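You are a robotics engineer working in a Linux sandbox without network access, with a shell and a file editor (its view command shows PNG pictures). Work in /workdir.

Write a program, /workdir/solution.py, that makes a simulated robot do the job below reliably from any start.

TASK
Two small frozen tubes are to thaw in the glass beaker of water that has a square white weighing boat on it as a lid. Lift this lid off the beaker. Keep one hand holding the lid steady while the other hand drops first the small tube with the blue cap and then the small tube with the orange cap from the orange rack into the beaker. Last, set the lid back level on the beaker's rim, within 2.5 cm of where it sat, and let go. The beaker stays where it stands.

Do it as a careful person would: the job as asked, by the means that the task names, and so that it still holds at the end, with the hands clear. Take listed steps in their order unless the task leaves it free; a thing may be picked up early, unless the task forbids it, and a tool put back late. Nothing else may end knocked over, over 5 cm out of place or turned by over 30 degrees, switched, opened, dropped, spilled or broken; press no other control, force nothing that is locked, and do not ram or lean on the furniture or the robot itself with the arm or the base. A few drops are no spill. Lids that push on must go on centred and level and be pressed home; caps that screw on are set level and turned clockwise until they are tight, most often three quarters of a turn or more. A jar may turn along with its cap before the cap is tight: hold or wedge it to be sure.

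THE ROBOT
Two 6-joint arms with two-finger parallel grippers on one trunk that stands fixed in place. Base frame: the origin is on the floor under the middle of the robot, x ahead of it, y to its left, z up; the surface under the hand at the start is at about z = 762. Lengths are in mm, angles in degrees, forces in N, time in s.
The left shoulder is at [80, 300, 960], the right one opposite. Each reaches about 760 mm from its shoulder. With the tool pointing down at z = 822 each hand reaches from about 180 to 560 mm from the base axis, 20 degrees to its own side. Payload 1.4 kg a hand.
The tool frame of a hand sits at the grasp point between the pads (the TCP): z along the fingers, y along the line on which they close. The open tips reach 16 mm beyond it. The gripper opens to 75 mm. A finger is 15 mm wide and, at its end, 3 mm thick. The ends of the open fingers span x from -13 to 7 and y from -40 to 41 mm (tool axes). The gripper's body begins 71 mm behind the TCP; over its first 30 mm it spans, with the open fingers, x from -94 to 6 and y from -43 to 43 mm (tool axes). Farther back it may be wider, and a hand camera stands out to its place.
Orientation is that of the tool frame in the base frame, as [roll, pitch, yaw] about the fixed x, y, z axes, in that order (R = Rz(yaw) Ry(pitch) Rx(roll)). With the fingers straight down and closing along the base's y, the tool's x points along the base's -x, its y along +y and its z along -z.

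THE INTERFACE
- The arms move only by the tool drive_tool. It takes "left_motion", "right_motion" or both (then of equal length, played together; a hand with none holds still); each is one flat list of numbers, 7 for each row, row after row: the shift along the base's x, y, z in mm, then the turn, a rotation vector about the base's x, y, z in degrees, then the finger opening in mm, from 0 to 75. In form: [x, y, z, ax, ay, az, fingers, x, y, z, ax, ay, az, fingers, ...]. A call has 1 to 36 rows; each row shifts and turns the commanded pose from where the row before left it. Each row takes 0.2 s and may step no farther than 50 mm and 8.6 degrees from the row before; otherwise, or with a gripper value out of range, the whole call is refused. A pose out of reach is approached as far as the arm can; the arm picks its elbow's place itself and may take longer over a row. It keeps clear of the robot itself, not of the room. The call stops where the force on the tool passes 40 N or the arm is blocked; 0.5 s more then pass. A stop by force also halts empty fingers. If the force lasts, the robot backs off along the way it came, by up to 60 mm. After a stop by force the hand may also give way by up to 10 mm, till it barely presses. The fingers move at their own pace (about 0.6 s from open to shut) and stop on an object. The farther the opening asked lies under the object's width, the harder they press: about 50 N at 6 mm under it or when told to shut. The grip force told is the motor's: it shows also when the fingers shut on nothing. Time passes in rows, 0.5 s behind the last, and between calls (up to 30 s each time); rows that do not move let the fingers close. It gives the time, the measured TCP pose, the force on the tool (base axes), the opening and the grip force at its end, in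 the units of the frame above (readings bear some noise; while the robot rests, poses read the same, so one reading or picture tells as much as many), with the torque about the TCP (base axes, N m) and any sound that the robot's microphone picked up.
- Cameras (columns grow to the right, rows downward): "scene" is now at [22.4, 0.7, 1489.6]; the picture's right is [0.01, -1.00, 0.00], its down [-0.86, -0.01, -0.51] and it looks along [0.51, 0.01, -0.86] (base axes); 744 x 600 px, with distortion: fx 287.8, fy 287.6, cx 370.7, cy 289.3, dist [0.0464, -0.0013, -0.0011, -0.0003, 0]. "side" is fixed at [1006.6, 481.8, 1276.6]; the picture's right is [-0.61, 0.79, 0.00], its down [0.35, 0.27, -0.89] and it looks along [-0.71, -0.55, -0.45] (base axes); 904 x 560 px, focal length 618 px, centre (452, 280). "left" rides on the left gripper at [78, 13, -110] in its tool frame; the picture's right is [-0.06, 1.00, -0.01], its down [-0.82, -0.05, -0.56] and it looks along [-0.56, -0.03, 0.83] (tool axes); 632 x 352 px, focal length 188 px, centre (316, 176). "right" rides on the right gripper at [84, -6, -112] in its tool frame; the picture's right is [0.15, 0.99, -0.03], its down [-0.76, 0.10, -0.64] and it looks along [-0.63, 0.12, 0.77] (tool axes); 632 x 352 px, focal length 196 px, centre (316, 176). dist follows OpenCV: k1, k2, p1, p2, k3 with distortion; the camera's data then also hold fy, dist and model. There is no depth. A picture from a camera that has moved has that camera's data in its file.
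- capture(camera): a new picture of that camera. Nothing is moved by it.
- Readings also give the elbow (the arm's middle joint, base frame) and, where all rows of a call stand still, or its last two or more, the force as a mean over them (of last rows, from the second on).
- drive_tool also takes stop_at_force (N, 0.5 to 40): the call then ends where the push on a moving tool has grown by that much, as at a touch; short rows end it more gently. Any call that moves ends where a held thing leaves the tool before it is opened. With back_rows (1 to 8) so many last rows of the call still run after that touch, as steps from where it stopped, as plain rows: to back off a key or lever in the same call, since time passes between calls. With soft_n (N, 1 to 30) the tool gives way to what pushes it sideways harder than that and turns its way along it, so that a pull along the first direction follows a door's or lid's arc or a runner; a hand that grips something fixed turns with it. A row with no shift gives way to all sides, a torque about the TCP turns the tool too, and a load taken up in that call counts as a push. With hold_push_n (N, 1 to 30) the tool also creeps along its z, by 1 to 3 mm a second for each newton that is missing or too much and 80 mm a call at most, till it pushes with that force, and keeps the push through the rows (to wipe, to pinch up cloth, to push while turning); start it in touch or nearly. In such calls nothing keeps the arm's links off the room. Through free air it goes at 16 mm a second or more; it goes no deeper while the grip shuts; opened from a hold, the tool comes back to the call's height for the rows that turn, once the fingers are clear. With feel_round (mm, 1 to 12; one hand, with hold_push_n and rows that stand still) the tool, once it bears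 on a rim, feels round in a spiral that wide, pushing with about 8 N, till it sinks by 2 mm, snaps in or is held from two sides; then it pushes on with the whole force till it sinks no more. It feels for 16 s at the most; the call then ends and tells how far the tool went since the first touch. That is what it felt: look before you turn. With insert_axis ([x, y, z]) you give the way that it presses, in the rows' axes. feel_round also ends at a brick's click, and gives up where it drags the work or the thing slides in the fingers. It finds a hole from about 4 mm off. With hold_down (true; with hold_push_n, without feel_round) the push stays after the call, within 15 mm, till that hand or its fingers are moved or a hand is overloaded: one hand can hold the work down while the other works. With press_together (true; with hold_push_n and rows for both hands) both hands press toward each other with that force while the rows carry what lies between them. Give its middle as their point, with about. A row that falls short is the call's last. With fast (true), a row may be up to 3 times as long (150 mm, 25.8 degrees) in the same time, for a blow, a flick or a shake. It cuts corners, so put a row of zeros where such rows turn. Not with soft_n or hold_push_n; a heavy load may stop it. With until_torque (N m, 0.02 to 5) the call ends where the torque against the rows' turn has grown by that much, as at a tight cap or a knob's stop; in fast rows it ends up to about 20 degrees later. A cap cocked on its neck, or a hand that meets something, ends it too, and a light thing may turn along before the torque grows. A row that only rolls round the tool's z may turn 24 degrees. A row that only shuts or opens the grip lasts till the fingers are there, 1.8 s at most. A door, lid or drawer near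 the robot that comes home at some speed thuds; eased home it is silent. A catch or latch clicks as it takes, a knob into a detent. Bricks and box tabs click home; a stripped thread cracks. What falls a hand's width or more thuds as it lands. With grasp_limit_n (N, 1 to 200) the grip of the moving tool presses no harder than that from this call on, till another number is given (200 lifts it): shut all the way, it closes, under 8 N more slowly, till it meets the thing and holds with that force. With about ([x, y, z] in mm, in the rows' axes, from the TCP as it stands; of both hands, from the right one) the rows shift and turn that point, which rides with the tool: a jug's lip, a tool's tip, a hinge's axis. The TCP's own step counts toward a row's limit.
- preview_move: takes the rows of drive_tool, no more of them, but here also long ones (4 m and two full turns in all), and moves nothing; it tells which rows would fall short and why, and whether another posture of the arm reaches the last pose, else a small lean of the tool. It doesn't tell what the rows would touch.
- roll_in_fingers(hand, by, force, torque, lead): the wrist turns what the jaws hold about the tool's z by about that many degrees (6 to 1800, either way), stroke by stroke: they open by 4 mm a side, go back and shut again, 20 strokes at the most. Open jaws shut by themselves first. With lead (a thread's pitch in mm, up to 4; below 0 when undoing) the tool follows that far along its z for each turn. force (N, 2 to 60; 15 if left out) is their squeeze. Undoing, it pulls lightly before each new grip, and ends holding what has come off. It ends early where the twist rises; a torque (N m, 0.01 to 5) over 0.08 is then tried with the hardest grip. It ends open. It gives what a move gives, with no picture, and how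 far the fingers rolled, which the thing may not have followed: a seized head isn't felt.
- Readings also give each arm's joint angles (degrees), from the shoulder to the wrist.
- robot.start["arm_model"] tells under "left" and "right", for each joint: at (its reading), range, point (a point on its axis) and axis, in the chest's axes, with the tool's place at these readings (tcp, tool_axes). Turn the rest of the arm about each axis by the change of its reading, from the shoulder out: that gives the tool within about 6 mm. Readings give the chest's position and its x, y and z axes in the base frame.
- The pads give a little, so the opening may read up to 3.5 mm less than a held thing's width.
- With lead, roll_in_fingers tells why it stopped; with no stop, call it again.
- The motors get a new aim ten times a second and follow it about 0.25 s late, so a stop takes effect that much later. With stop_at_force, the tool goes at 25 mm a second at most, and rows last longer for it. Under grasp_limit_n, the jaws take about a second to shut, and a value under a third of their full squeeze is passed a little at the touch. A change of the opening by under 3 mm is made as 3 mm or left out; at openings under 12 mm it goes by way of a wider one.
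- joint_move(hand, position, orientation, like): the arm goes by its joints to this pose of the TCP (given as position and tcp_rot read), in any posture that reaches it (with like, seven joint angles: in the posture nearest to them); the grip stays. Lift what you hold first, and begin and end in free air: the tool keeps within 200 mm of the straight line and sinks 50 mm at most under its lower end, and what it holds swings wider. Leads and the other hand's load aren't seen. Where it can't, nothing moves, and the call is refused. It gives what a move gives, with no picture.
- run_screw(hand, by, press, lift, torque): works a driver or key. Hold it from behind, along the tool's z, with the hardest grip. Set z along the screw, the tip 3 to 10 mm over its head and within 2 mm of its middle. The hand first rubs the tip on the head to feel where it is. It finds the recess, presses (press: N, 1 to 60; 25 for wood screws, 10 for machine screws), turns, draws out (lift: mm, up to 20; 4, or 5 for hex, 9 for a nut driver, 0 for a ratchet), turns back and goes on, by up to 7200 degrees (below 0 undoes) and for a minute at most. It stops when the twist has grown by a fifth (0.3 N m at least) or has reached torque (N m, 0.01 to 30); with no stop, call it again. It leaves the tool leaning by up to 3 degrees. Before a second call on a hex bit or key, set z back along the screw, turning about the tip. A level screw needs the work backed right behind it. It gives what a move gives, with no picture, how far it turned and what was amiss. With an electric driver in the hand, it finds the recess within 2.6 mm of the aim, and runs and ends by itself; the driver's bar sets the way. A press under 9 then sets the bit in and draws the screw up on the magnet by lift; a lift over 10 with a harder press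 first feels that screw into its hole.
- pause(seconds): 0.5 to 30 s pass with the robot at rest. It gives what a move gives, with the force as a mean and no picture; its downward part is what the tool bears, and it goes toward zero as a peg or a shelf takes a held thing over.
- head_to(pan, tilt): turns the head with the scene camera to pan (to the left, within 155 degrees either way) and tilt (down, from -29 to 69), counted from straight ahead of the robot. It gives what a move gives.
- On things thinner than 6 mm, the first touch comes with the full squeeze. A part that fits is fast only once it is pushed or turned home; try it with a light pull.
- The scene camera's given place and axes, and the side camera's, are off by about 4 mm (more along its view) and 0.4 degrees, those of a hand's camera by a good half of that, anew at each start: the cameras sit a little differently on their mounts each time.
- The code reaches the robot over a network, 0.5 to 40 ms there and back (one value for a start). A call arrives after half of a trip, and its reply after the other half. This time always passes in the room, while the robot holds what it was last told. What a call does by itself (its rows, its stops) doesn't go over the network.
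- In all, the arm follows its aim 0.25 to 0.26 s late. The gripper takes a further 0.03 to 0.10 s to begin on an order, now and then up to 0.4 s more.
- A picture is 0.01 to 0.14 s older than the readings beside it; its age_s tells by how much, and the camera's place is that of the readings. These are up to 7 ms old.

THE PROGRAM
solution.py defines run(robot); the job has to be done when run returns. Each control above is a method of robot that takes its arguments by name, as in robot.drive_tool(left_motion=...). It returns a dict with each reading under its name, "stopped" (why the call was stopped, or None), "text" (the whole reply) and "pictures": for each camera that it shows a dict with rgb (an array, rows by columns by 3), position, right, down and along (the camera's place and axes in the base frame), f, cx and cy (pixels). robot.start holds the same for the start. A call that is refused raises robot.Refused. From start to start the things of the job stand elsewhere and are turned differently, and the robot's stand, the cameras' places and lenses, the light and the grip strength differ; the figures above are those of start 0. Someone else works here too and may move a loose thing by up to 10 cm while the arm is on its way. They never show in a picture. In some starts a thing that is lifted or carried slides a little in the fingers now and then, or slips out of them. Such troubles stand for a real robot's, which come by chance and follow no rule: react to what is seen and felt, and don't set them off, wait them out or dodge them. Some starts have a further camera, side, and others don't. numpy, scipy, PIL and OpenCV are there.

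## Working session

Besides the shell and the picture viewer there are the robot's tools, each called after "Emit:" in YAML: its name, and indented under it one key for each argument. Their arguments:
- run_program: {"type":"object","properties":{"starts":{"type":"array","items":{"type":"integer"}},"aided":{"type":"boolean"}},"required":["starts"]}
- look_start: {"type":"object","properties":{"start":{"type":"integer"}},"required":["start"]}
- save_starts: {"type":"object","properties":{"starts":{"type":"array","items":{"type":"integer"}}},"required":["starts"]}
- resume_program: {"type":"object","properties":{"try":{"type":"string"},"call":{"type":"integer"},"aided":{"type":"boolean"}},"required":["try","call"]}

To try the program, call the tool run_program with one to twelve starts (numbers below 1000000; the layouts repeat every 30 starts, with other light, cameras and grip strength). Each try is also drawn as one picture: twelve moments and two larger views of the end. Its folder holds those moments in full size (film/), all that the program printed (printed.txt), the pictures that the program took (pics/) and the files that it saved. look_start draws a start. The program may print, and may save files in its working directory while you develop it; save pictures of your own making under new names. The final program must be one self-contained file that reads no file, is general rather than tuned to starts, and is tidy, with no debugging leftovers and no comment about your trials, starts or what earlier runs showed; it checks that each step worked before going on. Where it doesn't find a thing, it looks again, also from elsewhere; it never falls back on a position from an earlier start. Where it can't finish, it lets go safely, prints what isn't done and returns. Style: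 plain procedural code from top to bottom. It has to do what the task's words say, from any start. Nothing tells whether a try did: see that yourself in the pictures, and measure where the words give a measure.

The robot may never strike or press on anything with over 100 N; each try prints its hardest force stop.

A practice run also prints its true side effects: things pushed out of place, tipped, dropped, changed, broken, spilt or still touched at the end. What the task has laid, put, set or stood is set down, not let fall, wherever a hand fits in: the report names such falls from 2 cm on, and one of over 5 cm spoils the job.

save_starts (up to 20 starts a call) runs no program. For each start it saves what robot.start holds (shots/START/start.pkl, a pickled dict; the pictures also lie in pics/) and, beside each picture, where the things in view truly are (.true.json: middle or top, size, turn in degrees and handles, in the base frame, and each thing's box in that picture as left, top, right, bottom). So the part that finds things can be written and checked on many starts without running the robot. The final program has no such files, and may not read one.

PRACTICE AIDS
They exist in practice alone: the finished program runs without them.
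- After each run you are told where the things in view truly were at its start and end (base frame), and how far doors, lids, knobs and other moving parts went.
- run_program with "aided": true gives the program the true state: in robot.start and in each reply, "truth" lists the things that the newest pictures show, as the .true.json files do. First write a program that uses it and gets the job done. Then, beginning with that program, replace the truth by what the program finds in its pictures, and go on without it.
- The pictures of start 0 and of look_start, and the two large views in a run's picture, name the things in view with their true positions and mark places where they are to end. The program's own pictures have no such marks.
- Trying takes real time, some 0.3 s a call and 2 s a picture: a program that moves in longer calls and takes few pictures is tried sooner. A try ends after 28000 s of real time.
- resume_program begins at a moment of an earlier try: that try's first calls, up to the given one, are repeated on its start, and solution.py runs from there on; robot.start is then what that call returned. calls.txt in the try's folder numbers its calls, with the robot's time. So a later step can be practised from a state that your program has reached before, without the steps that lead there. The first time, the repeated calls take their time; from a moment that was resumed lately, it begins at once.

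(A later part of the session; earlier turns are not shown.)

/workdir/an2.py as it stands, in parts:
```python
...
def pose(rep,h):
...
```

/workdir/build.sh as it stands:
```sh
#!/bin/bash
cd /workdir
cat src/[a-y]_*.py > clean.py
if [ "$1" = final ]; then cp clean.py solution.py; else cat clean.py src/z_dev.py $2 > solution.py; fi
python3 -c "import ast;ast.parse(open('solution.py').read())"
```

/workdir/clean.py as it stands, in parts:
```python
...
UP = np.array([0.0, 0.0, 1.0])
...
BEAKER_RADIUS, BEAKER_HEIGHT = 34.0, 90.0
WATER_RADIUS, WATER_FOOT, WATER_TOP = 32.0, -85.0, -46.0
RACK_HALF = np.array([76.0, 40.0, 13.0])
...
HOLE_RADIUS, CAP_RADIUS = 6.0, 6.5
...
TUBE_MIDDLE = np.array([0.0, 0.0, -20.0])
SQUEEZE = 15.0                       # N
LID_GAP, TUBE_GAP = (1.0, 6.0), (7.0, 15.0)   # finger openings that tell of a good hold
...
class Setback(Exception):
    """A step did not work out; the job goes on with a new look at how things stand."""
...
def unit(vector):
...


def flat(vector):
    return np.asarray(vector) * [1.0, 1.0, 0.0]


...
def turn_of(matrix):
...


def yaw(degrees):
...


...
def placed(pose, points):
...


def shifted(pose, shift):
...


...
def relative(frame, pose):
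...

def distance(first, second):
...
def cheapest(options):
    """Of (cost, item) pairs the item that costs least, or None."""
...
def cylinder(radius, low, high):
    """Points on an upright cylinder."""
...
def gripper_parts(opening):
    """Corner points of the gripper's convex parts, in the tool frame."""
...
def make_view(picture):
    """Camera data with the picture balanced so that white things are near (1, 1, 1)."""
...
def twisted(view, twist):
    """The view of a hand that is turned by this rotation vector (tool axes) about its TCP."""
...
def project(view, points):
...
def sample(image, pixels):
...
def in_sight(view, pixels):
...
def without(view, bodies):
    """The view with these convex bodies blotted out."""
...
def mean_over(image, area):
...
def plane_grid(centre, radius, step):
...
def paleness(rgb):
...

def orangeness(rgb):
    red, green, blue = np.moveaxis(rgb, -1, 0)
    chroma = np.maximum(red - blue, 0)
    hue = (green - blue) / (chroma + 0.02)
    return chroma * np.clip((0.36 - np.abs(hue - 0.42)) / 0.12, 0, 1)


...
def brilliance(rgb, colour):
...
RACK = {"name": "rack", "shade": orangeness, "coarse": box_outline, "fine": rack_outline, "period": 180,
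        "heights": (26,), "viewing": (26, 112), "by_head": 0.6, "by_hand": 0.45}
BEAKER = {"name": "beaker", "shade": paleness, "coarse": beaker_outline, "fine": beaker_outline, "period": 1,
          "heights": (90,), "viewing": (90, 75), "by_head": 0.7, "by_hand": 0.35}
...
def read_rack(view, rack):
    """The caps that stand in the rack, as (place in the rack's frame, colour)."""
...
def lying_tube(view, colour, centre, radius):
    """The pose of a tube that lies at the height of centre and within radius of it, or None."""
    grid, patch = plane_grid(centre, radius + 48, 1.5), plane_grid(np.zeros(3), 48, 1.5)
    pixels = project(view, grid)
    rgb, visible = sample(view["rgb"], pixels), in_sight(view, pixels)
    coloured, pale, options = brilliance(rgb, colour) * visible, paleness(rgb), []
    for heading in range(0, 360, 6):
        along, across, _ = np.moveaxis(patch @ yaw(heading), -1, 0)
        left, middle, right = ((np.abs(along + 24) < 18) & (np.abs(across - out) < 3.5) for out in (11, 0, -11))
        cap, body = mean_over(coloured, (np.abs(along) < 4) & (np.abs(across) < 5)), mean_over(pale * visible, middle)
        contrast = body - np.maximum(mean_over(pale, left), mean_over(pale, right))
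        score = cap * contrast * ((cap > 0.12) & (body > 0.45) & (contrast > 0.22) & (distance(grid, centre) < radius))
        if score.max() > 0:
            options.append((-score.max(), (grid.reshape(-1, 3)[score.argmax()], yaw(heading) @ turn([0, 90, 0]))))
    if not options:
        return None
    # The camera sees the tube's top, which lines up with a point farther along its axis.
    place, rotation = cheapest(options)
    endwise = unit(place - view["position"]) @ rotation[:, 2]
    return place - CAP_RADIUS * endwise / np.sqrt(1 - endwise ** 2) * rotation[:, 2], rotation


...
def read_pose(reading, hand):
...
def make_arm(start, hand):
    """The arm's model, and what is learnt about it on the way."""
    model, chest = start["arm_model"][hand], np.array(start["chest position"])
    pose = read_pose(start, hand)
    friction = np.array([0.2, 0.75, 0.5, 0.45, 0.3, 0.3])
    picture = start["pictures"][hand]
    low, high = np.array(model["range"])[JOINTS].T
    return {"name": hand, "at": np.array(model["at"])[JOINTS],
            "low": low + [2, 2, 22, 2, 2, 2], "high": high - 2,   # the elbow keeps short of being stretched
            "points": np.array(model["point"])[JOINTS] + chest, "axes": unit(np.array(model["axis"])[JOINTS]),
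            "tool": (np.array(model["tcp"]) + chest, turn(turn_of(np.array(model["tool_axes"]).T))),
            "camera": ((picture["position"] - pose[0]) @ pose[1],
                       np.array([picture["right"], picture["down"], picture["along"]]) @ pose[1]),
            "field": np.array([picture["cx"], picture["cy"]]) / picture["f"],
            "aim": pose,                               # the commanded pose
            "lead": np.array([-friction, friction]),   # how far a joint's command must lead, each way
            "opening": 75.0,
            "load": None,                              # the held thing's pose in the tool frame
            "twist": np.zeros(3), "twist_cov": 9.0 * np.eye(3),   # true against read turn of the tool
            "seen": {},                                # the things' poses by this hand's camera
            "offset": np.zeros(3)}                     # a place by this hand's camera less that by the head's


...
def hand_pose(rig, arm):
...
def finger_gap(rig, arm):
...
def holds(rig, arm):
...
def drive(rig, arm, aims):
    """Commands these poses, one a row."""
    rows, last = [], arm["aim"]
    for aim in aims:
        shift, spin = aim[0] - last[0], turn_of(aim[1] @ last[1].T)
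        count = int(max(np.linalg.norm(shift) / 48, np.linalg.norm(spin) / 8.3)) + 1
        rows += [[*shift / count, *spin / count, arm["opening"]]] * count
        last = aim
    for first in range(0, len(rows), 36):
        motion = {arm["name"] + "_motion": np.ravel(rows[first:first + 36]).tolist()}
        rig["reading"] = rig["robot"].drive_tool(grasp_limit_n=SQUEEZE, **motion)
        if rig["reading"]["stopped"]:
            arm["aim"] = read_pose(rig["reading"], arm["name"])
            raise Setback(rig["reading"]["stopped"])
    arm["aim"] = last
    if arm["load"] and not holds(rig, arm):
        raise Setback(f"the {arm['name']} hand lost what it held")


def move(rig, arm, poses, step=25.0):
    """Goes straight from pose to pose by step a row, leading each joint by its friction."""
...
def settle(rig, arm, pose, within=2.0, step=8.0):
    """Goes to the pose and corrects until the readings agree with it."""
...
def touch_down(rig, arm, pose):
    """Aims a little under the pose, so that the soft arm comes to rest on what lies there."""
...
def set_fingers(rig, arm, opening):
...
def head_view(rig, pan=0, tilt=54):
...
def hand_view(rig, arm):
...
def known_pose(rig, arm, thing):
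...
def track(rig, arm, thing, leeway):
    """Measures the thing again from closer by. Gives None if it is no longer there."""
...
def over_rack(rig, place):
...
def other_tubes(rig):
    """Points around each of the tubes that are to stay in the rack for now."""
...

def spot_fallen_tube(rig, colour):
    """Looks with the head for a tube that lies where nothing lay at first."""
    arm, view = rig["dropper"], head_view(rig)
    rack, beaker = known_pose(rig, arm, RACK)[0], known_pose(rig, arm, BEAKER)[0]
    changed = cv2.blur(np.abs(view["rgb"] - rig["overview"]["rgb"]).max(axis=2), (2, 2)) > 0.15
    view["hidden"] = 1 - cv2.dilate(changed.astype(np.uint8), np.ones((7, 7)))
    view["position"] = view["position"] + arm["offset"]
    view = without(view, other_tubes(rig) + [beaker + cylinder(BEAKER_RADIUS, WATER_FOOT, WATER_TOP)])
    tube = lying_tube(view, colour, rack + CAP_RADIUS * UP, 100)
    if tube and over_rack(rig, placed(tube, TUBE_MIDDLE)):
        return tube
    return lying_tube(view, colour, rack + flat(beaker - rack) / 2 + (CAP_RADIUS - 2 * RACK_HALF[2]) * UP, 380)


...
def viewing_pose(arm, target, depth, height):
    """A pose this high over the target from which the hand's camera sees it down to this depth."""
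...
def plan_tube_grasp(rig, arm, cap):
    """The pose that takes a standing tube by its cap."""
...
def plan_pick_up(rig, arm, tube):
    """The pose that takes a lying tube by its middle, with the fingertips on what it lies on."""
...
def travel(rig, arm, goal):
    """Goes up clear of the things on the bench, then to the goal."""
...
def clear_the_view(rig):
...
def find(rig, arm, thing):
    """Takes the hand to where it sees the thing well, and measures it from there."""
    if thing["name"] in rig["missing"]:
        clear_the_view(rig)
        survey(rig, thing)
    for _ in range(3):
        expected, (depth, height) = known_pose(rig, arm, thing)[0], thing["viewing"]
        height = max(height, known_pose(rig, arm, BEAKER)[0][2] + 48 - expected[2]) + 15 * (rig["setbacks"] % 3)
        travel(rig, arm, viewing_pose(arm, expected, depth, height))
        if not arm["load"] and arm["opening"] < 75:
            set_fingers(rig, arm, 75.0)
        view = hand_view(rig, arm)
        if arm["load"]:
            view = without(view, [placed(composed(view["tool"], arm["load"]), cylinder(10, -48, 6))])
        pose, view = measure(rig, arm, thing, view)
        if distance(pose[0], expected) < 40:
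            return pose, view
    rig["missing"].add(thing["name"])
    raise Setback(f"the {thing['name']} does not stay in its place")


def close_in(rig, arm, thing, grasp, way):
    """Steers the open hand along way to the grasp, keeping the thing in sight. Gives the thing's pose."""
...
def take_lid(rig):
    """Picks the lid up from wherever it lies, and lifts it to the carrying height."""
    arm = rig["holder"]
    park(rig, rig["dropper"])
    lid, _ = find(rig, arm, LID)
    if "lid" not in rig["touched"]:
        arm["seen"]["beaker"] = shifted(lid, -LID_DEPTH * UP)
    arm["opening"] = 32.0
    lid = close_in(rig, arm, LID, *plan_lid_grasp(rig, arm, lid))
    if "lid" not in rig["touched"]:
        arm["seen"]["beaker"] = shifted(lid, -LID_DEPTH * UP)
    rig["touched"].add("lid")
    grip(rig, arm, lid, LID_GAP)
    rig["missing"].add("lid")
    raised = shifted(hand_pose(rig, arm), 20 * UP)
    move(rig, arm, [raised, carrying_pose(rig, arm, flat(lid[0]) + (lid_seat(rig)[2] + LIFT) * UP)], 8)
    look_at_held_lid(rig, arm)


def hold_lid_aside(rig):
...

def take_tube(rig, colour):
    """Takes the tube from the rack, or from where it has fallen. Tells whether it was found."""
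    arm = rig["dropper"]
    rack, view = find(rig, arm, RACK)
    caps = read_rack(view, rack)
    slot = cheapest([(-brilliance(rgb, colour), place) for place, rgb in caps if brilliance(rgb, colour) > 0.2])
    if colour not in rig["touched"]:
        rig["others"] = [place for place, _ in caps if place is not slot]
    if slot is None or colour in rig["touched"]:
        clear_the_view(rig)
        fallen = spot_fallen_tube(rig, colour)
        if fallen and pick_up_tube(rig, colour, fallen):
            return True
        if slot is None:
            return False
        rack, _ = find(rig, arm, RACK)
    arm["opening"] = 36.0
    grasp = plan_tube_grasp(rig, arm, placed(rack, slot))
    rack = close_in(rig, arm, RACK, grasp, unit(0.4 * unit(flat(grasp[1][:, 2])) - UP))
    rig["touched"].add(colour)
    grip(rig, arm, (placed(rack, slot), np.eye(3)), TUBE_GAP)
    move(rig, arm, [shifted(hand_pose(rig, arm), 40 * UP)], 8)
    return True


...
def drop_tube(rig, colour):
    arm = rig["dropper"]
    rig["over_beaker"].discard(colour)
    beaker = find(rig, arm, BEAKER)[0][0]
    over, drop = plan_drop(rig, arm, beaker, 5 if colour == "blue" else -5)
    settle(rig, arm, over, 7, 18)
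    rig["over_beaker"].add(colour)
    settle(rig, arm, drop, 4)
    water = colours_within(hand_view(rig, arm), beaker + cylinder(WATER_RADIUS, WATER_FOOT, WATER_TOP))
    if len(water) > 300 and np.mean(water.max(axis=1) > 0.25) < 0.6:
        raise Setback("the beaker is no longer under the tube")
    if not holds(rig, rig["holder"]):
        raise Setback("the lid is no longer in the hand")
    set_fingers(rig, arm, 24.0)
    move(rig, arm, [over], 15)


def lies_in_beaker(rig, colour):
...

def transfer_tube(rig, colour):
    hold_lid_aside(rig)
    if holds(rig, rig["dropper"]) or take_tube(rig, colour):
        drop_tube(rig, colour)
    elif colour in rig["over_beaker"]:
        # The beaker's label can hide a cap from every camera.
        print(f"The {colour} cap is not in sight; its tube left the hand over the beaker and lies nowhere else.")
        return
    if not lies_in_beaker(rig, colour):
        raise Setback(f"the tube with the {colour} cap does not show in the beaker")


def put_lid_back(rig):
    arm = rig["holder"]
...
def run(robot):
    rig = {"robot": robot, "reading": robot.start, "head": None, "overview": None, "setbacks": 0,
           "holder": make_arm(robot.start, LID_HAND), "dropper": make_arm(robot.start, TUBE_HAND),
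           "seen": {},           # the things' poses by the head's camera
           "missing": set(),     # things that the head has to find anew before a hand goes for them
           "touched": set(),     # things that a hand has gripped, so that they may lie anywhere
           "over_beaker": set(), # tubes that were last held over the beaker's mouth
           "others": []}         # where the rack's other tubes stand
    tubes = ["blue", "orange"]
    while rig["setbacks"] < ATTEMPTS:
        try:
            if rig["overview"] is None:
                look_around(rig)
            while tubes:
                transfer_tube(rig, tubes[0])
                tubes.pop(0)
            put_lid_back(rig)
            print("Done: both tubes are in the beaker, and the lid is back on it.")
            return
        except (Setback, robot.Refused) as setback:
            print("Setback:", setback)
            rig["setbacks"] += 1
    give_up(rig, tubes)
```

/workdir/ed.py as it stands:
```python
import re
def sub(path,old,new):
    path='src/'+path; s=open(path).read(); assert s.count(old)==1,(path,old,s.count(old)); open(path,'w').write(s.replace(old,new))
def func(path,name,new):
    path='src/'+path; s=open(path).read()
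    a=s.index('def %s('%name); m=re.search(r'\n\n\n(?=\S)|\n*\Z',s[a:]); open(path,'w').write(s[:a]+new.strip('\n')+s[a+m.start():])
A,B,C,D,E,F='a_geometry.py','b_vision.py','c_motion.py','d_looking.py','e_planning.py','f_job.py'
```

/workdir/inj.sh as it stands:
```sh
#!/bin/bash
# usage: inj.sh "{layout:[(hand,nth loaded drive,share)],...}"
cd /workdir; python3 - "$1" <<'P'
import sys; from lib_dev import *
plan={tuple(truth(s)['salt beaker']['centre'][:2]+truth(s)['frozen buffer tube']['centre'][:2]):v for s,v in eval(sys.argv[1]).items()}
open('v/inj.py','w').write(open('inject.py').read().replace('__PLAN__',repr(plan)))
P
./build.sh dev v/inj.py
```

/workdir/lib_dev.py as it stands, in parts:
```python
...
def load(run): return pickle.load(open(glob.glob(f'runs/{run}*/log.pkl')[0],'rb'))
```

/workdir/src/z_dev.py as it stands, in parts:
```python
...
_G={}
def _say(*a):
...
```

```bash
cd /workdir && sed -n '/INJECT/,/does not see/p' runs/011_start79/dev.txt | grep -v 'to \[294' | cut -c1-170 | head -90; cat > tr2.py <<'P'
from lib_dev import *
import sys
L=load(sys.argv[1]); last={}
for i,(n,k,o) in enumerate(L):
    for t in o.get('truth',[]):
        if any(t['name'].startswith(a) for a in sys.argv[2:]) and not t['name'].endswith('cap'):
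            s=np.array(t['centre']+[t['tilt']/3])
            if t['name'] not in last or np.abs(last[t['name']]-s).max()>1.5:
                print(i,t['name'][:6],[int(c) for c in t['centre']],t['tilt'],end=' | '); last[t['name']]=s
print()
P
python3 tr2.py 011_start79 salt reagent
```

```text
[29] INJECT blue [519. 127.7 916.4]
[30] !! None ['heard: thud']
[31] SETBACK injected drop []
[32] move left 54.8 to [524.5 196.6 905.5] p 15 err [-1.3 -1.5 1.8] w 0.0
[33] fingers left (75.0,) 74.5 0.1
[34] seen left rack [563.7 189. 778.1] y127 t0 66 tw [0.5 -1.6 -0.2] [66, 32, 45, 38]
[34] caps [(60, 24, 3, 0), (60, -24, 0, 0), (12, -24, 7, 0), (-36, 24, 0, 40), (-36, -24, 0, 8)]
[36] lying blue (array([529.5, 125.5, 784.6]), 12)
[36] lying blue (array([547.7, 129.9, 758.6]), 12)
[37] move left 67.9 to [490.6 139.7 883.6] p 15 err [-0.6 -0.7 -0.1] w 74.5
[38] lying blue (array([548.1, 110.7, 758.6]), -24)
[39] move left 70.8 to [526.8 120. 809.1] p 17 err [0.2 0.2 2. ] w 38.5
[40] lying blue (array([552.5, 111.1, 758.6]), -24)
[41] move left 73.2 to [531.2 120.4 784.1] p 17 err [-0.6 -1.8 -0.2] w 23.5
[42] move left 75.4 to [531.2 120.4 765.1] p 17 err [-3.1 -0.9 1.8] w 23.5
[43] fingers left (0.0,) 8.8 10.8
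[44] move left 79.7 to [530.8 119.1 802.5] p 17 err [-0.6 0.6 -2.6] w 8.8
[45] move left 85.0 to [543.4 -66.6 932.5] p 42 err [0.6 -1.4 1.1] w 8.8
[46] seen left beaker [635.5 -141.2 842.1] y-7 t0 89 tw [0.5 -1.6 -0.2] [89, 37, 88]
[47] move left 88.0 to [630.7 -133. 912.1] p 68 err [-1.4 -0.4 2.4] w 8.8
[48] move left 90.9 to [630.7 -133. 857.5] p 68 err [-2.2 0.1 -3.8] w 8.8
[49] move left 92.4 to [630.7 -133. 857.5] p 68 err [-0.6 -1.7 2.4] w 8.8
[51] fingers left (24.0,) 23.8 0.1
[52] move left 96.3 to [630.7 -133. 912.1] p 68 err [-1.1 -2. 0.7] w 23.8
[53] move left 99.0 to [544.3 -71.2 917.1] p 42 err [1. 0. 0.5] w 75.0
[54] in water blue True
[55] move left 102.8 to [524.6 197.6 905.1] p 15 err [1.4 -1.4 3.3] w 75.0
[56] seen left rack [563.7 187.7 778.4] y126 t0 65 tw [0.4 -1.6 -0.2] [65, 30, 41, 34]
[56] caps [(60, 24, 1, 0), (60, -24, 0, 0), (12, -24, 4, 0), (-36, 24, 0, 39), (-36, -24, 0, 6)]
[57] move left 105.7 to [546.3 150.5 845.7] p 35 err [-1.5 1.1 -0.9] w 39.0
[58] seen left rack [566.2 191.1 775.9] y127 t0 82 tw [0.6 -1.6 -0.2] [82, 83, 57, 60, 44]
[59] move left 108.1 to [557.2 151.3 821.8] p 35 err [2.2 -1.2 1.4] w 36.1
[60] seen left rack [565.7 190. 775.1] y127 t0 81 tw [0.6 -1.5 -0.3] [81, 81, 33, 79, 42]
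[61] move left 110.6 to [564.3 147.9 800.6] p 35 err [3.6 -0.3 3.9] w 36.1
[62] move left 112.1 to [564.3 147.9 800.6] p 35 err [-2.5 0.9 -1.6] w 36.1
[63] move left 113.6 to [564.3 147.9 800.6] p 35 err [2. -1.8 1.7] w 36.1
[64] move left 115.2 to [564.3 147.9 800.6] p 35 err [-3.5 0.1 -2.2] w 36.1
[65] move left 116.7 to [564.3 147.9 800.6] p 35 err [0.7 -1. 1.1] w 36.1
[66] seen left rack [565.7 189.3 774.7] y127 t0 82 tw [0.7 -1.4 -0.3] [82, 82, 28, 81, 17]
[67] fingers left (0.0,) 11.4 15.2
[68] move left 122.4 to [564.7 147.2 841.5] p 35 err [0.4 -0.9 -0.7] w 11.4
[69] move left 127.5 to [544.3 -71.2 932.1] p 42 err [-1.6 -0.6 1.7] w 11.4
[70] seen left beaker [634.7 -140.8 842.2] y0 t0 78 tw [0.7 -1.4 -0.3] [78, 80, 49]
[71] move left 130.4 to [619.5 -135.5 912.2] p 65 err [-1.5 -1.5 0. ] w 11.4
[72] move left 133.2 to [619.5 -135.5 862. ] p 65 err [-0.7 -1.3 0.1] w 11.4
[74] fingers left (24.0,) 24.4 0.1
[75] move left 136.6 to [619.5 -135.5 912.2] p 65 err [-1. -0.1 -4.6] w 24.4
[76] move left 139.1 to [543.4 -70.8 917.2] p 42 err [-1.7 0.2 -5.6] w 75.0
[77] in water orange False
[78] move left 141.3 to [519.6 -52.6 972.2] p 40 err [0.6 -1.1 1.9] w 75.0
[79] in water orange False
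[81] survey beaker [629.1 -135.8 852. ] y79 t0 [89, 39, 48, 42]
[82] in water orange False
[82] SETBACK the tube with the orange cap does not show in the beaker []
[83] move left 150.5 to [526.6 197.9 920.5] p 15 err [0.6 -0.5 0.9] w 75.0
[84] seen left rack [561.6 187. 778.4] y126 t0 59 tw [0.6 -1.4 -0.3] [59, 28, 34, 26]
[84] caps [(60, 24, 1, 0), (60, -24, 0, 0), (12, -24, 4, 0), (-36, -24, 0, 8)]
[86] lying orange (array([577.3, 145.5, 784.9]), -48)
[87] move left 159.2 to [525.4 171. 909.9] p 15 err [1.2 -1. 2. ] w 75.0
[88] lying orange (array([606.5, 140.4, 784.9]), 42)
[89] move left 165.2 to [586.7 122.5 834.2] p 37 err [0.1 -1.5 3. ] w 24.3
[90] lying orange None
[91] move left 167.6 to [586.7 122.5 809.2] p 37 err [-1.1 -0.6 -1.6] w 24.3
[92] move left 169.7 to [586.7 122.5 790.2] p 37 err [0.6 -1.4 0.7] w 24.3
[93] fingers left (0.0,) 8.1 34.7
[94] move left 174.1 to [587.7 122. 826. ] p 37 err [-2.8 0.9 -9.4] w 8.1
[95] move left 181.8 to [533.6 -58.8 947.5] p 40 err [-2.5 -0.4 -2.3] w 8.1
[96] seen left beaker [636.9 -142.4 842.1] y-1 t0 80 tw [0.6 -1.4 -0.3] [80, 81, 18]
[97] move left 184.9 to [626.5 -142. 912.1] p 68 err [-2.7 1.9 -7.8] w 8.1
[98] move left 186.4 to [626.5 -142. 912.1] p 68 err [-2.6 0.8 -7.5] w 8.1
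[99] move left 187.9 to [626.5 -142. 912.1] p 68 err [-1.7 0.5 -5.5] w 8.1
[100] move left 190.4 to [626.5 -142. 862.2] p 68 err [5.3 -4.5 18.4] w 8.1
[101] move left 192.3 to [626.5 -142. 862.2] p 68 err [5.5 -4.8 17.4] w 8.1
[102] move left 194.5 to [626.5 -142. 862.2] p 68 err [5.6 -4.1 17.1] w 8.1
[102] SETBACK the left hand stays 18 mm from where it should go []
[103] move left 198.0 to [545.7 -72.4 917.1] p 42 err [-4.6 0.6 -7.3] w 8.1
[104] seen left beaker [636. -141.2 841.5] y4 t0 74 tw [0.6 -1.4 -0.3] [74, 71]
[105] move left 201.1 to [625.6 -140.9 911.5] p 68 err [-4.7 2.8 -17.2] w 8.1
[106] move left 202.8 to [625.6 -140.9 911.5] p 68 err [0. 1.9 -5.7] w 8.1
[107] move left 205.3 to [625.6 -140.9 861.5] p 68 err [5.5 -3.5 15.2] w 8.1
[108] move left 207.2 to [625.6 -140.9 861.5] p 68 err [4. -5.3 13.8] w 8.1
[109] move left 209.1 to [625.6 -140.9 861.5] p 68 err [5.4 -3.1 14.5] w 8.1
[109] SETBACK the left hand stays 16 mm from where it should go []
[110] move left 212.9 to [544.7 -71.3 931.5] p 42 err [-4.1 1.5 -6. ] w 8.1
[111] seen left beaker [643. -147.1 841.3] y-0 t0 76 tw [0.6 -1.4 -0.3] [76, 75, 18]
[112] move left 216.0 to [632.5 -146.7 911.3] p 70 err [-2.6 2.8 -17.8] w 8.1
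[113] move left 217.7 to [632.5 -146.7 911.3] p 70 err [-2.1 2.2 -10.9] w 8.1
[114] move left 219.2 to [632.5 -146.7 911.3] p 70 err [-0.6 0.7 -1.3] w 8.1
[115] move left 221.9 to [632.5 -146.7 861. ] p 70 err [5.6 -4.2 17.5] w 8.1
[116] move left 224.2 to [632.5 -146.7 861. ] p 70 err [6.2 -3.2 17.7] w 8.1
0 salt b [634, -141, 795] 0 | 19 reagen [563, 189, 763] 0 | 93 reagen [558, 190, 763] 0 | 94 reagen [553, 189, 785] 6 | 95 reagen [587, -20, 914] 4 | 97 reagen [688, -105, 885] 21 | 99 reagen [689, -106, 888] 21 | 100 reagen [695, -110, 859] 12 | 102 reagen [694, -110, 857] 8 | 103 reagen [592, -27, 874] 22 | 105 salt b [640, -146, 795] 0 | 105 reagen [680, -100, 867] 3 | 106 reagen [685, -103, 880] 4 | 107 reagen [690, -107, 852] 2 | 110 reagen [589, -24, 889] 30 | 112 reagen [687, -105, 860] 10 | 113 reagen [687, -107, 867] 9 | 114 reagen [689, -108, 877] 9 | 115 reagen [698, -114, 850] 6 | 118 reagen [577, -19, 904] 35 | 120 salt b [639, -151, 795] 0 | 120 reagen [680, -45, 763] 0 | 
```

```bash
cd /workdir && python3 show.py 011_start79 84 86 88 90 96; cp v/a.png v/b.png; sed -n '/INJECT/,/good hold/p' runs/011_start61/dev.txt | grep -v 'to \[294' | cut -c1-170; python3 show.py 011_start61 $(sed -n '/INJECT/,/good hold/p' runs/011_start61/dev.txt | grep -E 'lying|caps' | sed 's/\].*//;s/\[//' | uniq) 20; python3 -c "
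import cv2,numpy as np
a,b=cv2.imread('v/b.png'),cv2.imread('v/a.png'); cv2.imwrite('v/a.png',np.vstack([a,b]))"
```

```text
[52] INJECT orange [556.1 103.4 875.7]
[54] SETBACK injected drop []
[55] move left 97.6 to [526.1 154.6 918.9] p 15 err [-0.8 0.4 0.2] w 0.0
[56] fingers left (75.0,) 74.6 0.0
[57] seen left rack [565.3 144.2 790.7] y118 t0 63 tw [-0.7 2.6 -0. ] [63, 31, 40, 31]
[57] caps [(60, 24, 17, 0), (60, -24, 0, 0), (12, -24, 0, 0), (-36, 24, 0, 32), (-36, -24, 0, 8)]
[59] lying orange (array([566.1, 146.7, 797.2]), 30)
[60] move left 108.8 to [510.8 149.4 922.2] p 15 err [2.1 -1.9 1.4] w 74.6
[61] lying orange (array([557.9, 167.3, 797.2]), 24)
[62] move left 113.6 to [537.6 158.1 847.6] p 12 err [0.8 0. -0. ] w 24.2
[63] lying orange (array([555.2, 165.1, 797.2]), 30)
[64] move left 116.1 to [535.9 154. 822.6] p 12 err [-0.7 -0.8 0.1] w 24.2
[65] move left 118.2 to [535.9 154. 803.6] p 12 err [-0.8 0.8 -0.6] w 24.2
[66] fingers left (0.0,) 0.6 0.0
[67] fingers left (24.0,) 23.6 0.1
[67] SETBACK the left hand got no good hold []
```

View /workdir/v/a.png

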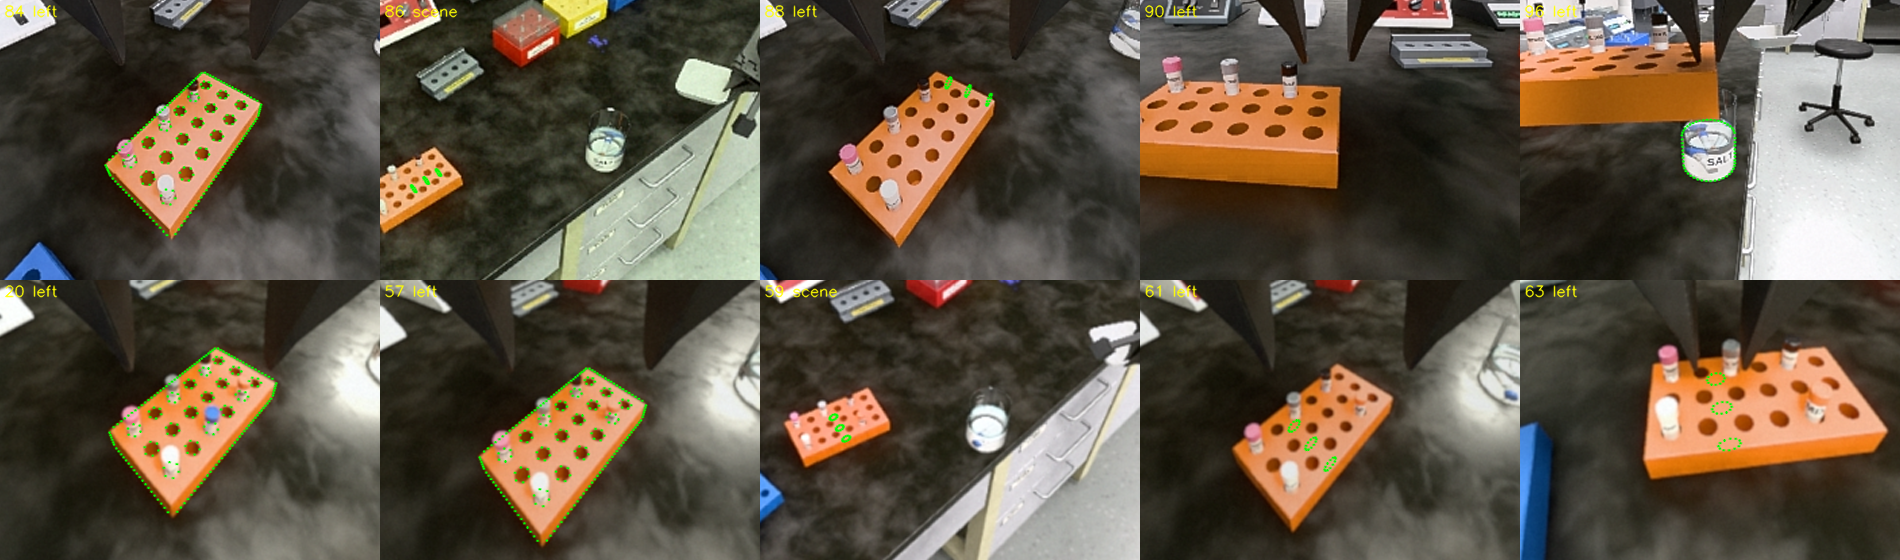

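```bash
cd /workdir && for r in 67 63 70 75; do echo == $r; grep -E 'INJECT|lying|fingers left \(0|water' runs/011_start$r/dev.txt | cut -c1-70 | tr '\n' ';'; echo; python3 tr2.py 011_start$r frozen master | tr '|' '\n' | awk '{print}' | grep -E ' (8[0-9]|9[0-9]) $' | head -8 | tr '\n' '|'; echo; done
```

```text
== 67
[27] fingers left (0.0,) 11.7 14.9;[28] INJECT blue [627.8 75.4 847.4];[35] lying blue (array([643.2, 76.8, 791.6]), 12);[37] lying blue (array([648.4, 63.5, 791.6]), -30);[39] lying blue (array([641.9, 62.3, 791.6]), -36);[43] fingers left (0.0,) 11.3 14.1;[53] in water blue True;[63] fingers left (0.0,) 11.7 17.9;[64] INJECT orange [640.2 29.2 851.6];[71] lying orange None;[71] lying orange None;[80] fingers left (0.0,) 11.7 10.4;[90] in water orange True;
 50 frozen [471, -176, 764] 89 | 87 frozen [473, -173, 764] 89 |
== 63
[27] fingers left (0.0,) 11.5 15.4;[37] in water blue True;[48] fingers left (0.0,) 11.8 14.1;[50] INJECT orange [600.5 -34.7 937.3];[57] lying orange None;[57] lying orange (array([553.2, 15.6, 780. ]), 138);[59] lying orange (array([552. , 15.4, 780. ]), 138);[61] lying orange (array([551.7, 13.2, 780. ]), 138);[64] fingers left (0.0,) 8.5 35.0;[74] in water orange True;
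 34 frozen [602, -136, 775] 89 | 51 master [576, -4, 771] 89 | 64 master [578, -2, 772] 89 | 65 master [578, -1, 802] 89 | 66 master [532, -73, 938] 97 | 71 frozen [600, -142, 775] 89 |
== 70
[27] fingers left (0.0,) 11.5 14.5;[28] INJECT blue [525.7 207.8 848.3];[35] lying blue (array([563. , 215.6, 804.9]), 18);[37] lying blue (array([561.8, 203.7, 804.9]), -6);[39] lying blue (array([566.4, 206.3, 804.9]), -6);[44] fingers left (0.0,) 8.2 32.6;[54] in water blue True;[63] fingers left (0.0,) 11.6 15.9;[67] INJECT orange [438.3 -167.3 945. ];[74] lying orange None;[74] lying orange (array([458.6, -115. , 779.1]), 72);[76] lying orange (array([455.7, -122.6, 779.1]), 72);[78] lying orange (array([462.3, -131.9, 779.1]), 78);[86] fingers left (0.0,) 9.6 17.5;[96] in water orange False;[98] in water orange True;
 51 frozen [486, -202, 776] 89 | 68 master [452, -139, 772] 89 | 87 master [450, -140, 808] 89 | 90 master [477, -199, 911] 92 | 91 master [474, -197, 871] 91 | 93 frozen [492, -197, 776] 89 | 93 master [474, -207, 776] 89 |
== 75
[29] fingers left (0.0,) 11.8 14.1;[31] INJECT blue [413.2 267.3 904.6];[38] lying blue (array([456.1, 284. , 784.5]), 18);[40] lying blue (array([458.4, 285. , 784.5]), 18);[42] lying blue (array([459. , 286.6, 784.5]), 18);[45] fingers left (0.0,) 8.7 31.2;[55] in water blue True;[64] fingers left (0.0,) 11.8 17.8;[66] INJECT orange [456.3 31.9 929.9];[73] lying orange None;[73] lying orange (array([445.7, 77.6, 758.4]), 78);[75] lying orange (array([449.9, 80.6, 758.4]), 72);[77] lying orange (array([445.9, 82.8, 758.4]), 72);[80] fingers left (0.0,) 9.1 28.1;[90] in water orange True;
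 32 frozen [439, 280, 784] 89 | 46 frozen [439, 280, 817] 89 | 47 frozen [454, -10, 921] 82 | 52 frozen [511, -40, 762] 89 | 67 master [445, 52, 758] 89 | 68 master [443, 53, 758] 89 | 80 master [439, 54, 758] 89 | 81 master [438, 55, 788] 89 |
```

```bash
cd /workdir && python3 show.py 011_start67 33 35 37 39 69; cp v/a.png v/b.png;  python3 show.py 011_start70 33 35 37 39 78; cp v/a.png v/c.png; python3 show.py 011_start75 36 38 40 42 77;  python3 -c "
import cv2,numpy as np
cv2.imwrite('v/a.png',np.vstack([cv2.imread(f'v/{k}.png') for k in 'bca']))"; python3 tr2.py 011_start67 frozen;python3 tr2.py 011_start70 frozen
```

```text
0 frozen [638, 76, 778] 0 | 28 frozen [635, 76, 812] 1 | 29 frozen [636, 74, 778] 0 | 44 frozen [633, 74, 804] 4 | 45 frozen [433, -125, 910] 8 | 47 frozen [482, -179, 892] 7 | 48 frozen [483, -180, 851] 7 | 50 frozen [471, -176, 764] 89 | 87 frozen [473, -173, 764] 89 | 
0 frozen [536, 205, 790] 0 | 27 frozen [536, 207, 791] 1 | 28 frozen [533, 208, 815] 0 | 29 frozen [542, 208, 803] 29 | 44 frozen [534, 209, 791] 5 | 45 frozen [531, 210, 821] 5 | 46 frozen [417, -111, 918] 20 | 48 frozen [486, -202, 898] 47 | 49 frozen [487, -204, 840] 47 | 51 frozen [486, -202, 776] 89 | 93 frozen [492, -197, 776] 89 | 
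```

View /workdir/v/a.png

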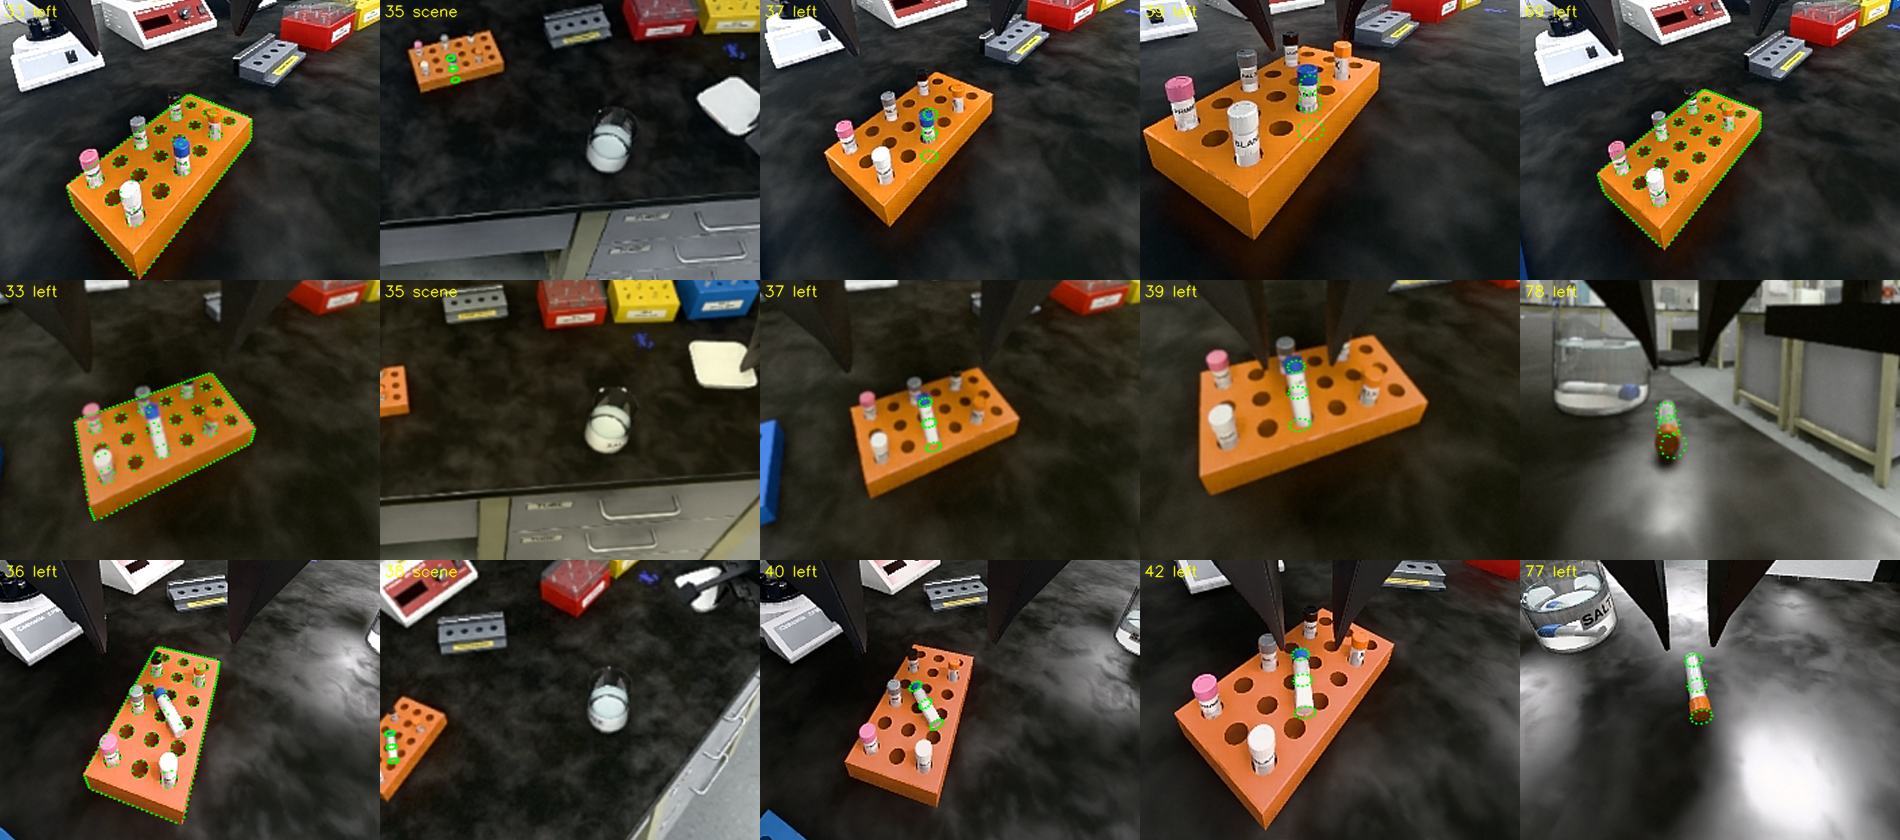

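```bash
cd /workdir && cat > t_lying.py <<'P'
from lib_dev import *
from clean import *
import re,sys
np.set_printoptions(precision=1,suppress=True)
def lt(view,colour,centre,radius):
    grid, patch = plane_grid(centre, radius + 48, 1.5), plane_grid(np.zeros(3), 48, 1.5)
    pixels = project(view, grid)
    rgb, visible = sample(view["rgb"], pixels), in_sight(view, pixels)
    coloured, pale, options = brilliance(rgb, colour) * visible, np.clip(2*rgb.min(-1)-rgb.max(-1),0,0.8), []
    for heading in range(0, 360, 6):
        along, across, _ = np.moveaxis(patch @ yaw(heading), -1, 0)
        left, middle, right = ((np.abs(along + 24) < 18) & (np.abs(across - out) < 3.5) for out in (11, 0, -11))
        cap, body = mean_over(coloured, (np.abs(along) < 4) & (np.abs(across) < 5)), mean_over(pale * visible, middle)
        contrast = body - np.maximum(mean_over(pale, left), mean_over(pale, right))
        score = cap * contrast * ((cap > 0.12) & (distance(grid, centre) < radius))
        k=score.argmax()
        if score.max()>0: options.append((-score.max(),[int(100*a.flat[k]) for a in (cap,body,contrast)]))
    return cheapest(options)
for d in sorted(sum([glob.glob('runs/'+a+'*') for a in sys.argv[1:]],[])):
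    L=pickle.load(open(d+'/log.pkl','rb')); T=open(d+'/dev.txt').read(); tw=None; out={}
    for l in T.split('\n'):
        m=re.match(r'\[\d+\] seen left rack.*tw \[([^\]]*)\]',l)
        if m: tw=np.array(m.group(1).split(),float)
        m=re.match(r'\[(\d+)\] lying (\w+) \(array\(\[([^\]]*)\]',l)
        if not m or len(out)>11: continue
        i=int(m.group(1)); c=m.group(2); p=np.array(eval(m.group(3))); n,k,o=L[i]
        v=make_view(o['pictures'][k['camera']])
        if k['camera']=='left':
            v['tool']=read_pose(L[i-1][2],'left')
            v=twisted(without(v,placed(v['tool'],gripper_parts(L[i-1][2]['left_width']))),tw)
        out[i]=(k['camera'][0]+c[0],lt(v,c,p,25))
    print(d[5:],' '.join(f'{i}{a}{b}' for i,(a,b) in out.items()))
P
python3 t_lying.py 009 011
```

```text
009_start60 40sb[60, 79, 73] 42lb[53, 79, 75] 44lb[49, 77, 76]
009_start65 
009_start67 36sb[54, 79, 65] 38lb[87, 79, 69] 40lb[76, 78, 65] 48sb[64, 79, 65] 50lb[82, 79, 72] 52lb[76, 77, 55]
009_start68 
009_start79 37sb[73, 79, 67] 39lb[64, 79, 73] 41lb[43, 75, 61] 50sb[71, 79, 67] 52lb[57, 79, 72] 54lb[42, 75, 60] 96so[70, 29, 17] 98lo[49, 19, 14] 100lo[53, 52, 40] 105so[70, 29, 16] 107lo[49, 18, 13] 109lo[51, 49, 36]
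011_start61 59so[41, 61, 57] 61lo[59, 48, 46] 63lo[67, 45, 44] 72so[74, 16, 13] 74lo[55, 35, 15] 76lo[58, 27, 20] 87so[74, 15, 13] 89lo[59, 40, 17] 102so[74, 16, 12] 104lo[56, 35, 16] 106lo[57, 29, 18] 116so[74, 16, 12]
011_start63 57so[43, 76, 71] 59lo[62, 76, 73] 61lo[64, 74, 67]
011_start67 35sb[50, 23, 23] 37lb[78, 29, 29] 39lb[60, 52, 51]
011_start70 35sb[68, 77, 77] 37lb[77, 77, 77] 39lb[78, 79, 79] 74so[37, 78, 74] 76lo[62, 79, 76] 78lo[51, 74, 32]
011_start75 38sb[53, 77, 77] 40lb[59, 79, 79] 42lb[76, 79, 79] 73so[47, 78, 71] 75lo[59, 79, 76] 77lo[58, 79, 44]
011_start79 36sb[87, 56, 55] 38lb[92, 57, 55] 40lb[78, 66, 63] 86so[42, 23, 19] 88lo[58, 14, 14]
```

```bash
cd /workdir && python3 - <<'P'
from ed import *
sub(B,'''def orangeness(''','''def frostiness(rgb):
    """High for a frozen tube's white body, but not for the sheen on a coloured thing."""
    return np.clip(2 * rgb.min(axis=-1) - rgb.max(axis=-1), 0, 0.8)


def orangeness(''')
sub(B,'brilliance(rgb, colour) * visible, paleness(rgb), []','brilliance(rgb, colour) * visible, frostiness(rgb), []')
func(D,'spot_fallen_tube','''
def spot_fallen_tube(rig, colour, near):
    """Looks with the head around this place for a tube that lies where nothing lay at first."""
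    arm, view = rig["dropper"], head_view(rig)
    rack, beaker = known_pose(rig, arm, RACK)[0], known_pose(rig, arm, BEAKER)[0]
    changed = cv2.blur(np.abs(view["rgb"] - rig["overview"]["rgb"]).max(axis=2), (2, 2)) > 0.15
    view["hidden"] = 1 - cv2.dilate(changed.astype(np.uint8), np.ones((7, 7)))
    view["position"] = view["position"] + arm["offset"]
    view = without(view, other_tubes(rig) + [beaker + cylinder(BEAKER_RADIUS, WATER_FOOT, WATER_TOP)])
    tube = lying_tube(view, colour, rack + CAP_RADIUS * UP, 100)
    if tube and over_rack(rig, placed(tube, TUBE_MIDDLE)) and distance(flat(tube[0]), flat(near)) < 120:
        return tube
    return lying_tube(view, colour, flat(near) + (rack[2] - 2 * RACK_HALF[2] + CAP_RADIUS) * UP, 300)
''')
sub(C,'''        if rig["reading"]["stopped"]:
''','''        if arm["load"]:
            arm["last_held"] = placed(hand_pose(rig, arm), arm["load"][0])
        if rig["reading"]["stopped"]:
''')
sub(C,'''            "load": None,                              # the held thing's pose in the tool frame
''','''            "load": None,                              # the held thing's pose in the tool frame
            "last_held": None,                         # where that thing last was in the fingers
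''')
func(F,'take_tube','''
def take_tube(rig, colour):
    """Takes the tube from the rack, or from where it has fallen. Tells whether it was found."""
    arm = rig["dropper"]
    rack, view = find(rig, arm, RACK)
    caps = read_rack(view, rack)
    slot = cheapest([(-brilliance(rgb, colour), place) for place, rgb in caps if brilliance(rgb, colour) > 0.2])
    if colour not in rig["touched"]:
        rig["others"] = [place for place, _ in caps if place is not slot]
    if slot is None or colour in rig["touched"]:
        clear_the_view(rig)
        fallen = spot_fallen_tube(rig, colour, arm["last_held"] if colour in rig["touched"] else rack[0])
        if fallen and pick_up_tube(rig, colour, fallen):
            return True
        if slot is None:
            return False
        rack, _ = find(rig, arm, RACK)
    arm["opening"] = 36.0
    grasp = plan_tube_grasp(rig, arm, placed(rack, slot))
    rack = close_in(rig, arm, RACK, grasp, unit(0.4 * unit(flat(grasp[1][:, 2])) - UP))
    grip(rig, arm, (placed(rack, slot), np.eye(3)), colour, TUBE_GAP)
    move(rig, arm, [shifted(hand_pose(rig, arm), 40 * UP)], 8)
    return True
''')
func(C,'grip','''
def grip(rig, arm, pose, name, gap):
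    """Shuts the fingers on the thing at this pose."""
    opening, arm["last_held"] = arm["opening"], pose[0]
    rig["touched"].add(name)
    set_fingers(rig, arm, 0.0)
    if not gap[0] < finger_gap(rig, arm) < gap[1]:
        set_fingers(rig, arm, opening)
        raise Setback(f"the {arm['name']} hand got no good hold")
    arm["load"] = relative(hand_pose(rig, arm), pose)
''')
sub(F,'''    rig["touched"].add("lid")
    grip(rig, arm, lid, LID_GAP)''','''    grip(rig, arm, lid, "lid", LID_GAP)''')
func(F,'pick_up_tube','''
def pick_up_tube(rig, colour, spotted):
    """Picks up the tube that the head has spotted. Tells whether the hand saw it there too."""
    arm = rig["dropper"]
    travel(rig, arm, viewing_pose(arm, placed(spotted, TUBE_MIDDLE), 0, 125))
    rough = lying_tube(without(hand_view(rig, arm), other_tubes(rig)), colour, spotted[0], 50)
    if rough is None:
        return False
    grasp = plan_pick_up(rig, arm, rough)
    arm["opening"] = 24.0
    settle(rig, arm, shifted(grasp, 40 * UP), 5, 15)
    tube = lying_tube(without(hand_view(rig, arm), other_tubes(rig)), colour, rough[0], 25)
    if tube is None:
        return False
    grasp = shifted(grasp, placed(tube, TUBE_MIDDLE) - placed(rough, TUBE_MIDDLE))
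    settle(rig, arm, shifted(grasp, 15 * UP), 2.5)
    touch_down(rig, arm, grasp)
    grip(rig, arm, tube, colour, TUBE_GAP)
    move(rig, arm, [shifted(grasp, 40 * UP)], 8)
    if over_rack(rig, grasp[0]) and track(rig, arm, RACK, 6) is None:
        touch_down(rig, arm, grasp)
        set_fingers(rig, arm, 16.0)
        raise Setback("the rack came up with the tube")
    return True
''')
sub(F,'''    rig["over_beaker"].discard(colour)
''','')
sub(F,'''    rig["over_beaker"].add(colour)
''','')
func(F,'transfer_tube','''
def transfer_tube(rig, colour):
    arm = rig["dropper"]
    hold_lid_aside(rig)
    if holds(rig, arm) or take_tube(rig, colour):
        drop_tube(rig, colour)
    elif colour in rig["touched"] and distance(flat(arm["last_held"]), flat(known_pose(rig, arm, BEAKER)[0])) < BEAKER_RADIUS:
        # The beaker's label can hide a cap from every camera.
        print(f"The {colour} cap is not in sight; its tube left the hand over the beaker and lies nowhere else.")
        return
    if not lies_in_beaker(rig, colour):
        raise Setback(f"the tube with the {colour} cap does not show in the beaker")
''')
sub(F,'''           "over_beaker": set(), # tubes that were last held over the beaker's mouth
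''','')
P
cat > inject.py <<'P'

# dev only: open the fingers part way through one carrying move
PLAN=__PLAN__
_drive=drive; _transfer=transfer_tube
def transfer_tube(rig,colour):
    _G['colour']=colour; return _transfer(rig,colour)
def drive(rig,arm,aims):
    key=_G.setdefault('key',min(PLAN,key=lambda k:distance(np.array(k,float),np.r_[rig['seen']['beaker'][0][:2],rig['seen']['rack'][0][:2]]))) if 'beaker' in rig['seen'] else None
    if key and arm['load']:
        what='lid' if arm['name']=='right' else _G['colour']
        n=_G[what]=_G.get(what,0)+1
        for thing,nth,share in PLAN[key]:
            if thing==what and nth==n:
                k=max(int((len(aims)-2)*share),1); rows=[]; last=arm['aim']
                for j,aim in enumerate((aims+aims[-1:]*4)[:k+3]):
                    shift,spin=aim[0]-last[0],turn_of(aim[1]@last[1].T); c=int(max(np.linalg.norm(shift)/48,np.linalg.norm(spin)/8.3))+1
                    rows+=[[*shift/c,*spin/c,(20 if what!='lid' else 30) if j>=k-1 else 0]]*c; last=aim
                rows+=[[0]*6+[rows[-1][6]]]*2
                for r in (rows,[[0]*7]*3): rig['reading']=rig['robot'].drive_tool(grasp_limit_n=SQUEEZE,**{arm['name']+'_motion':np.ravel(r).tolist()})
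                arm['aim']=last; arm['last_held']=placed(hand_pose(rig,arm),arm['load'][0])
                _say('INJECT',what,hand_pose(rig,arm)[0],finger_gap(rig,arm)); raise Setback('injected drop')
    return _drive(rig,arm,aims)
P
./inj.sh "{19:[('blue',2,.45)],1:[('blue',2,.3),('orange',2,.25)],4:[('blue',1,.9),('orange',2,.3)],6:[('lid',2,.5),('orange',2,.35)]}"
```

```text
(no output)
```

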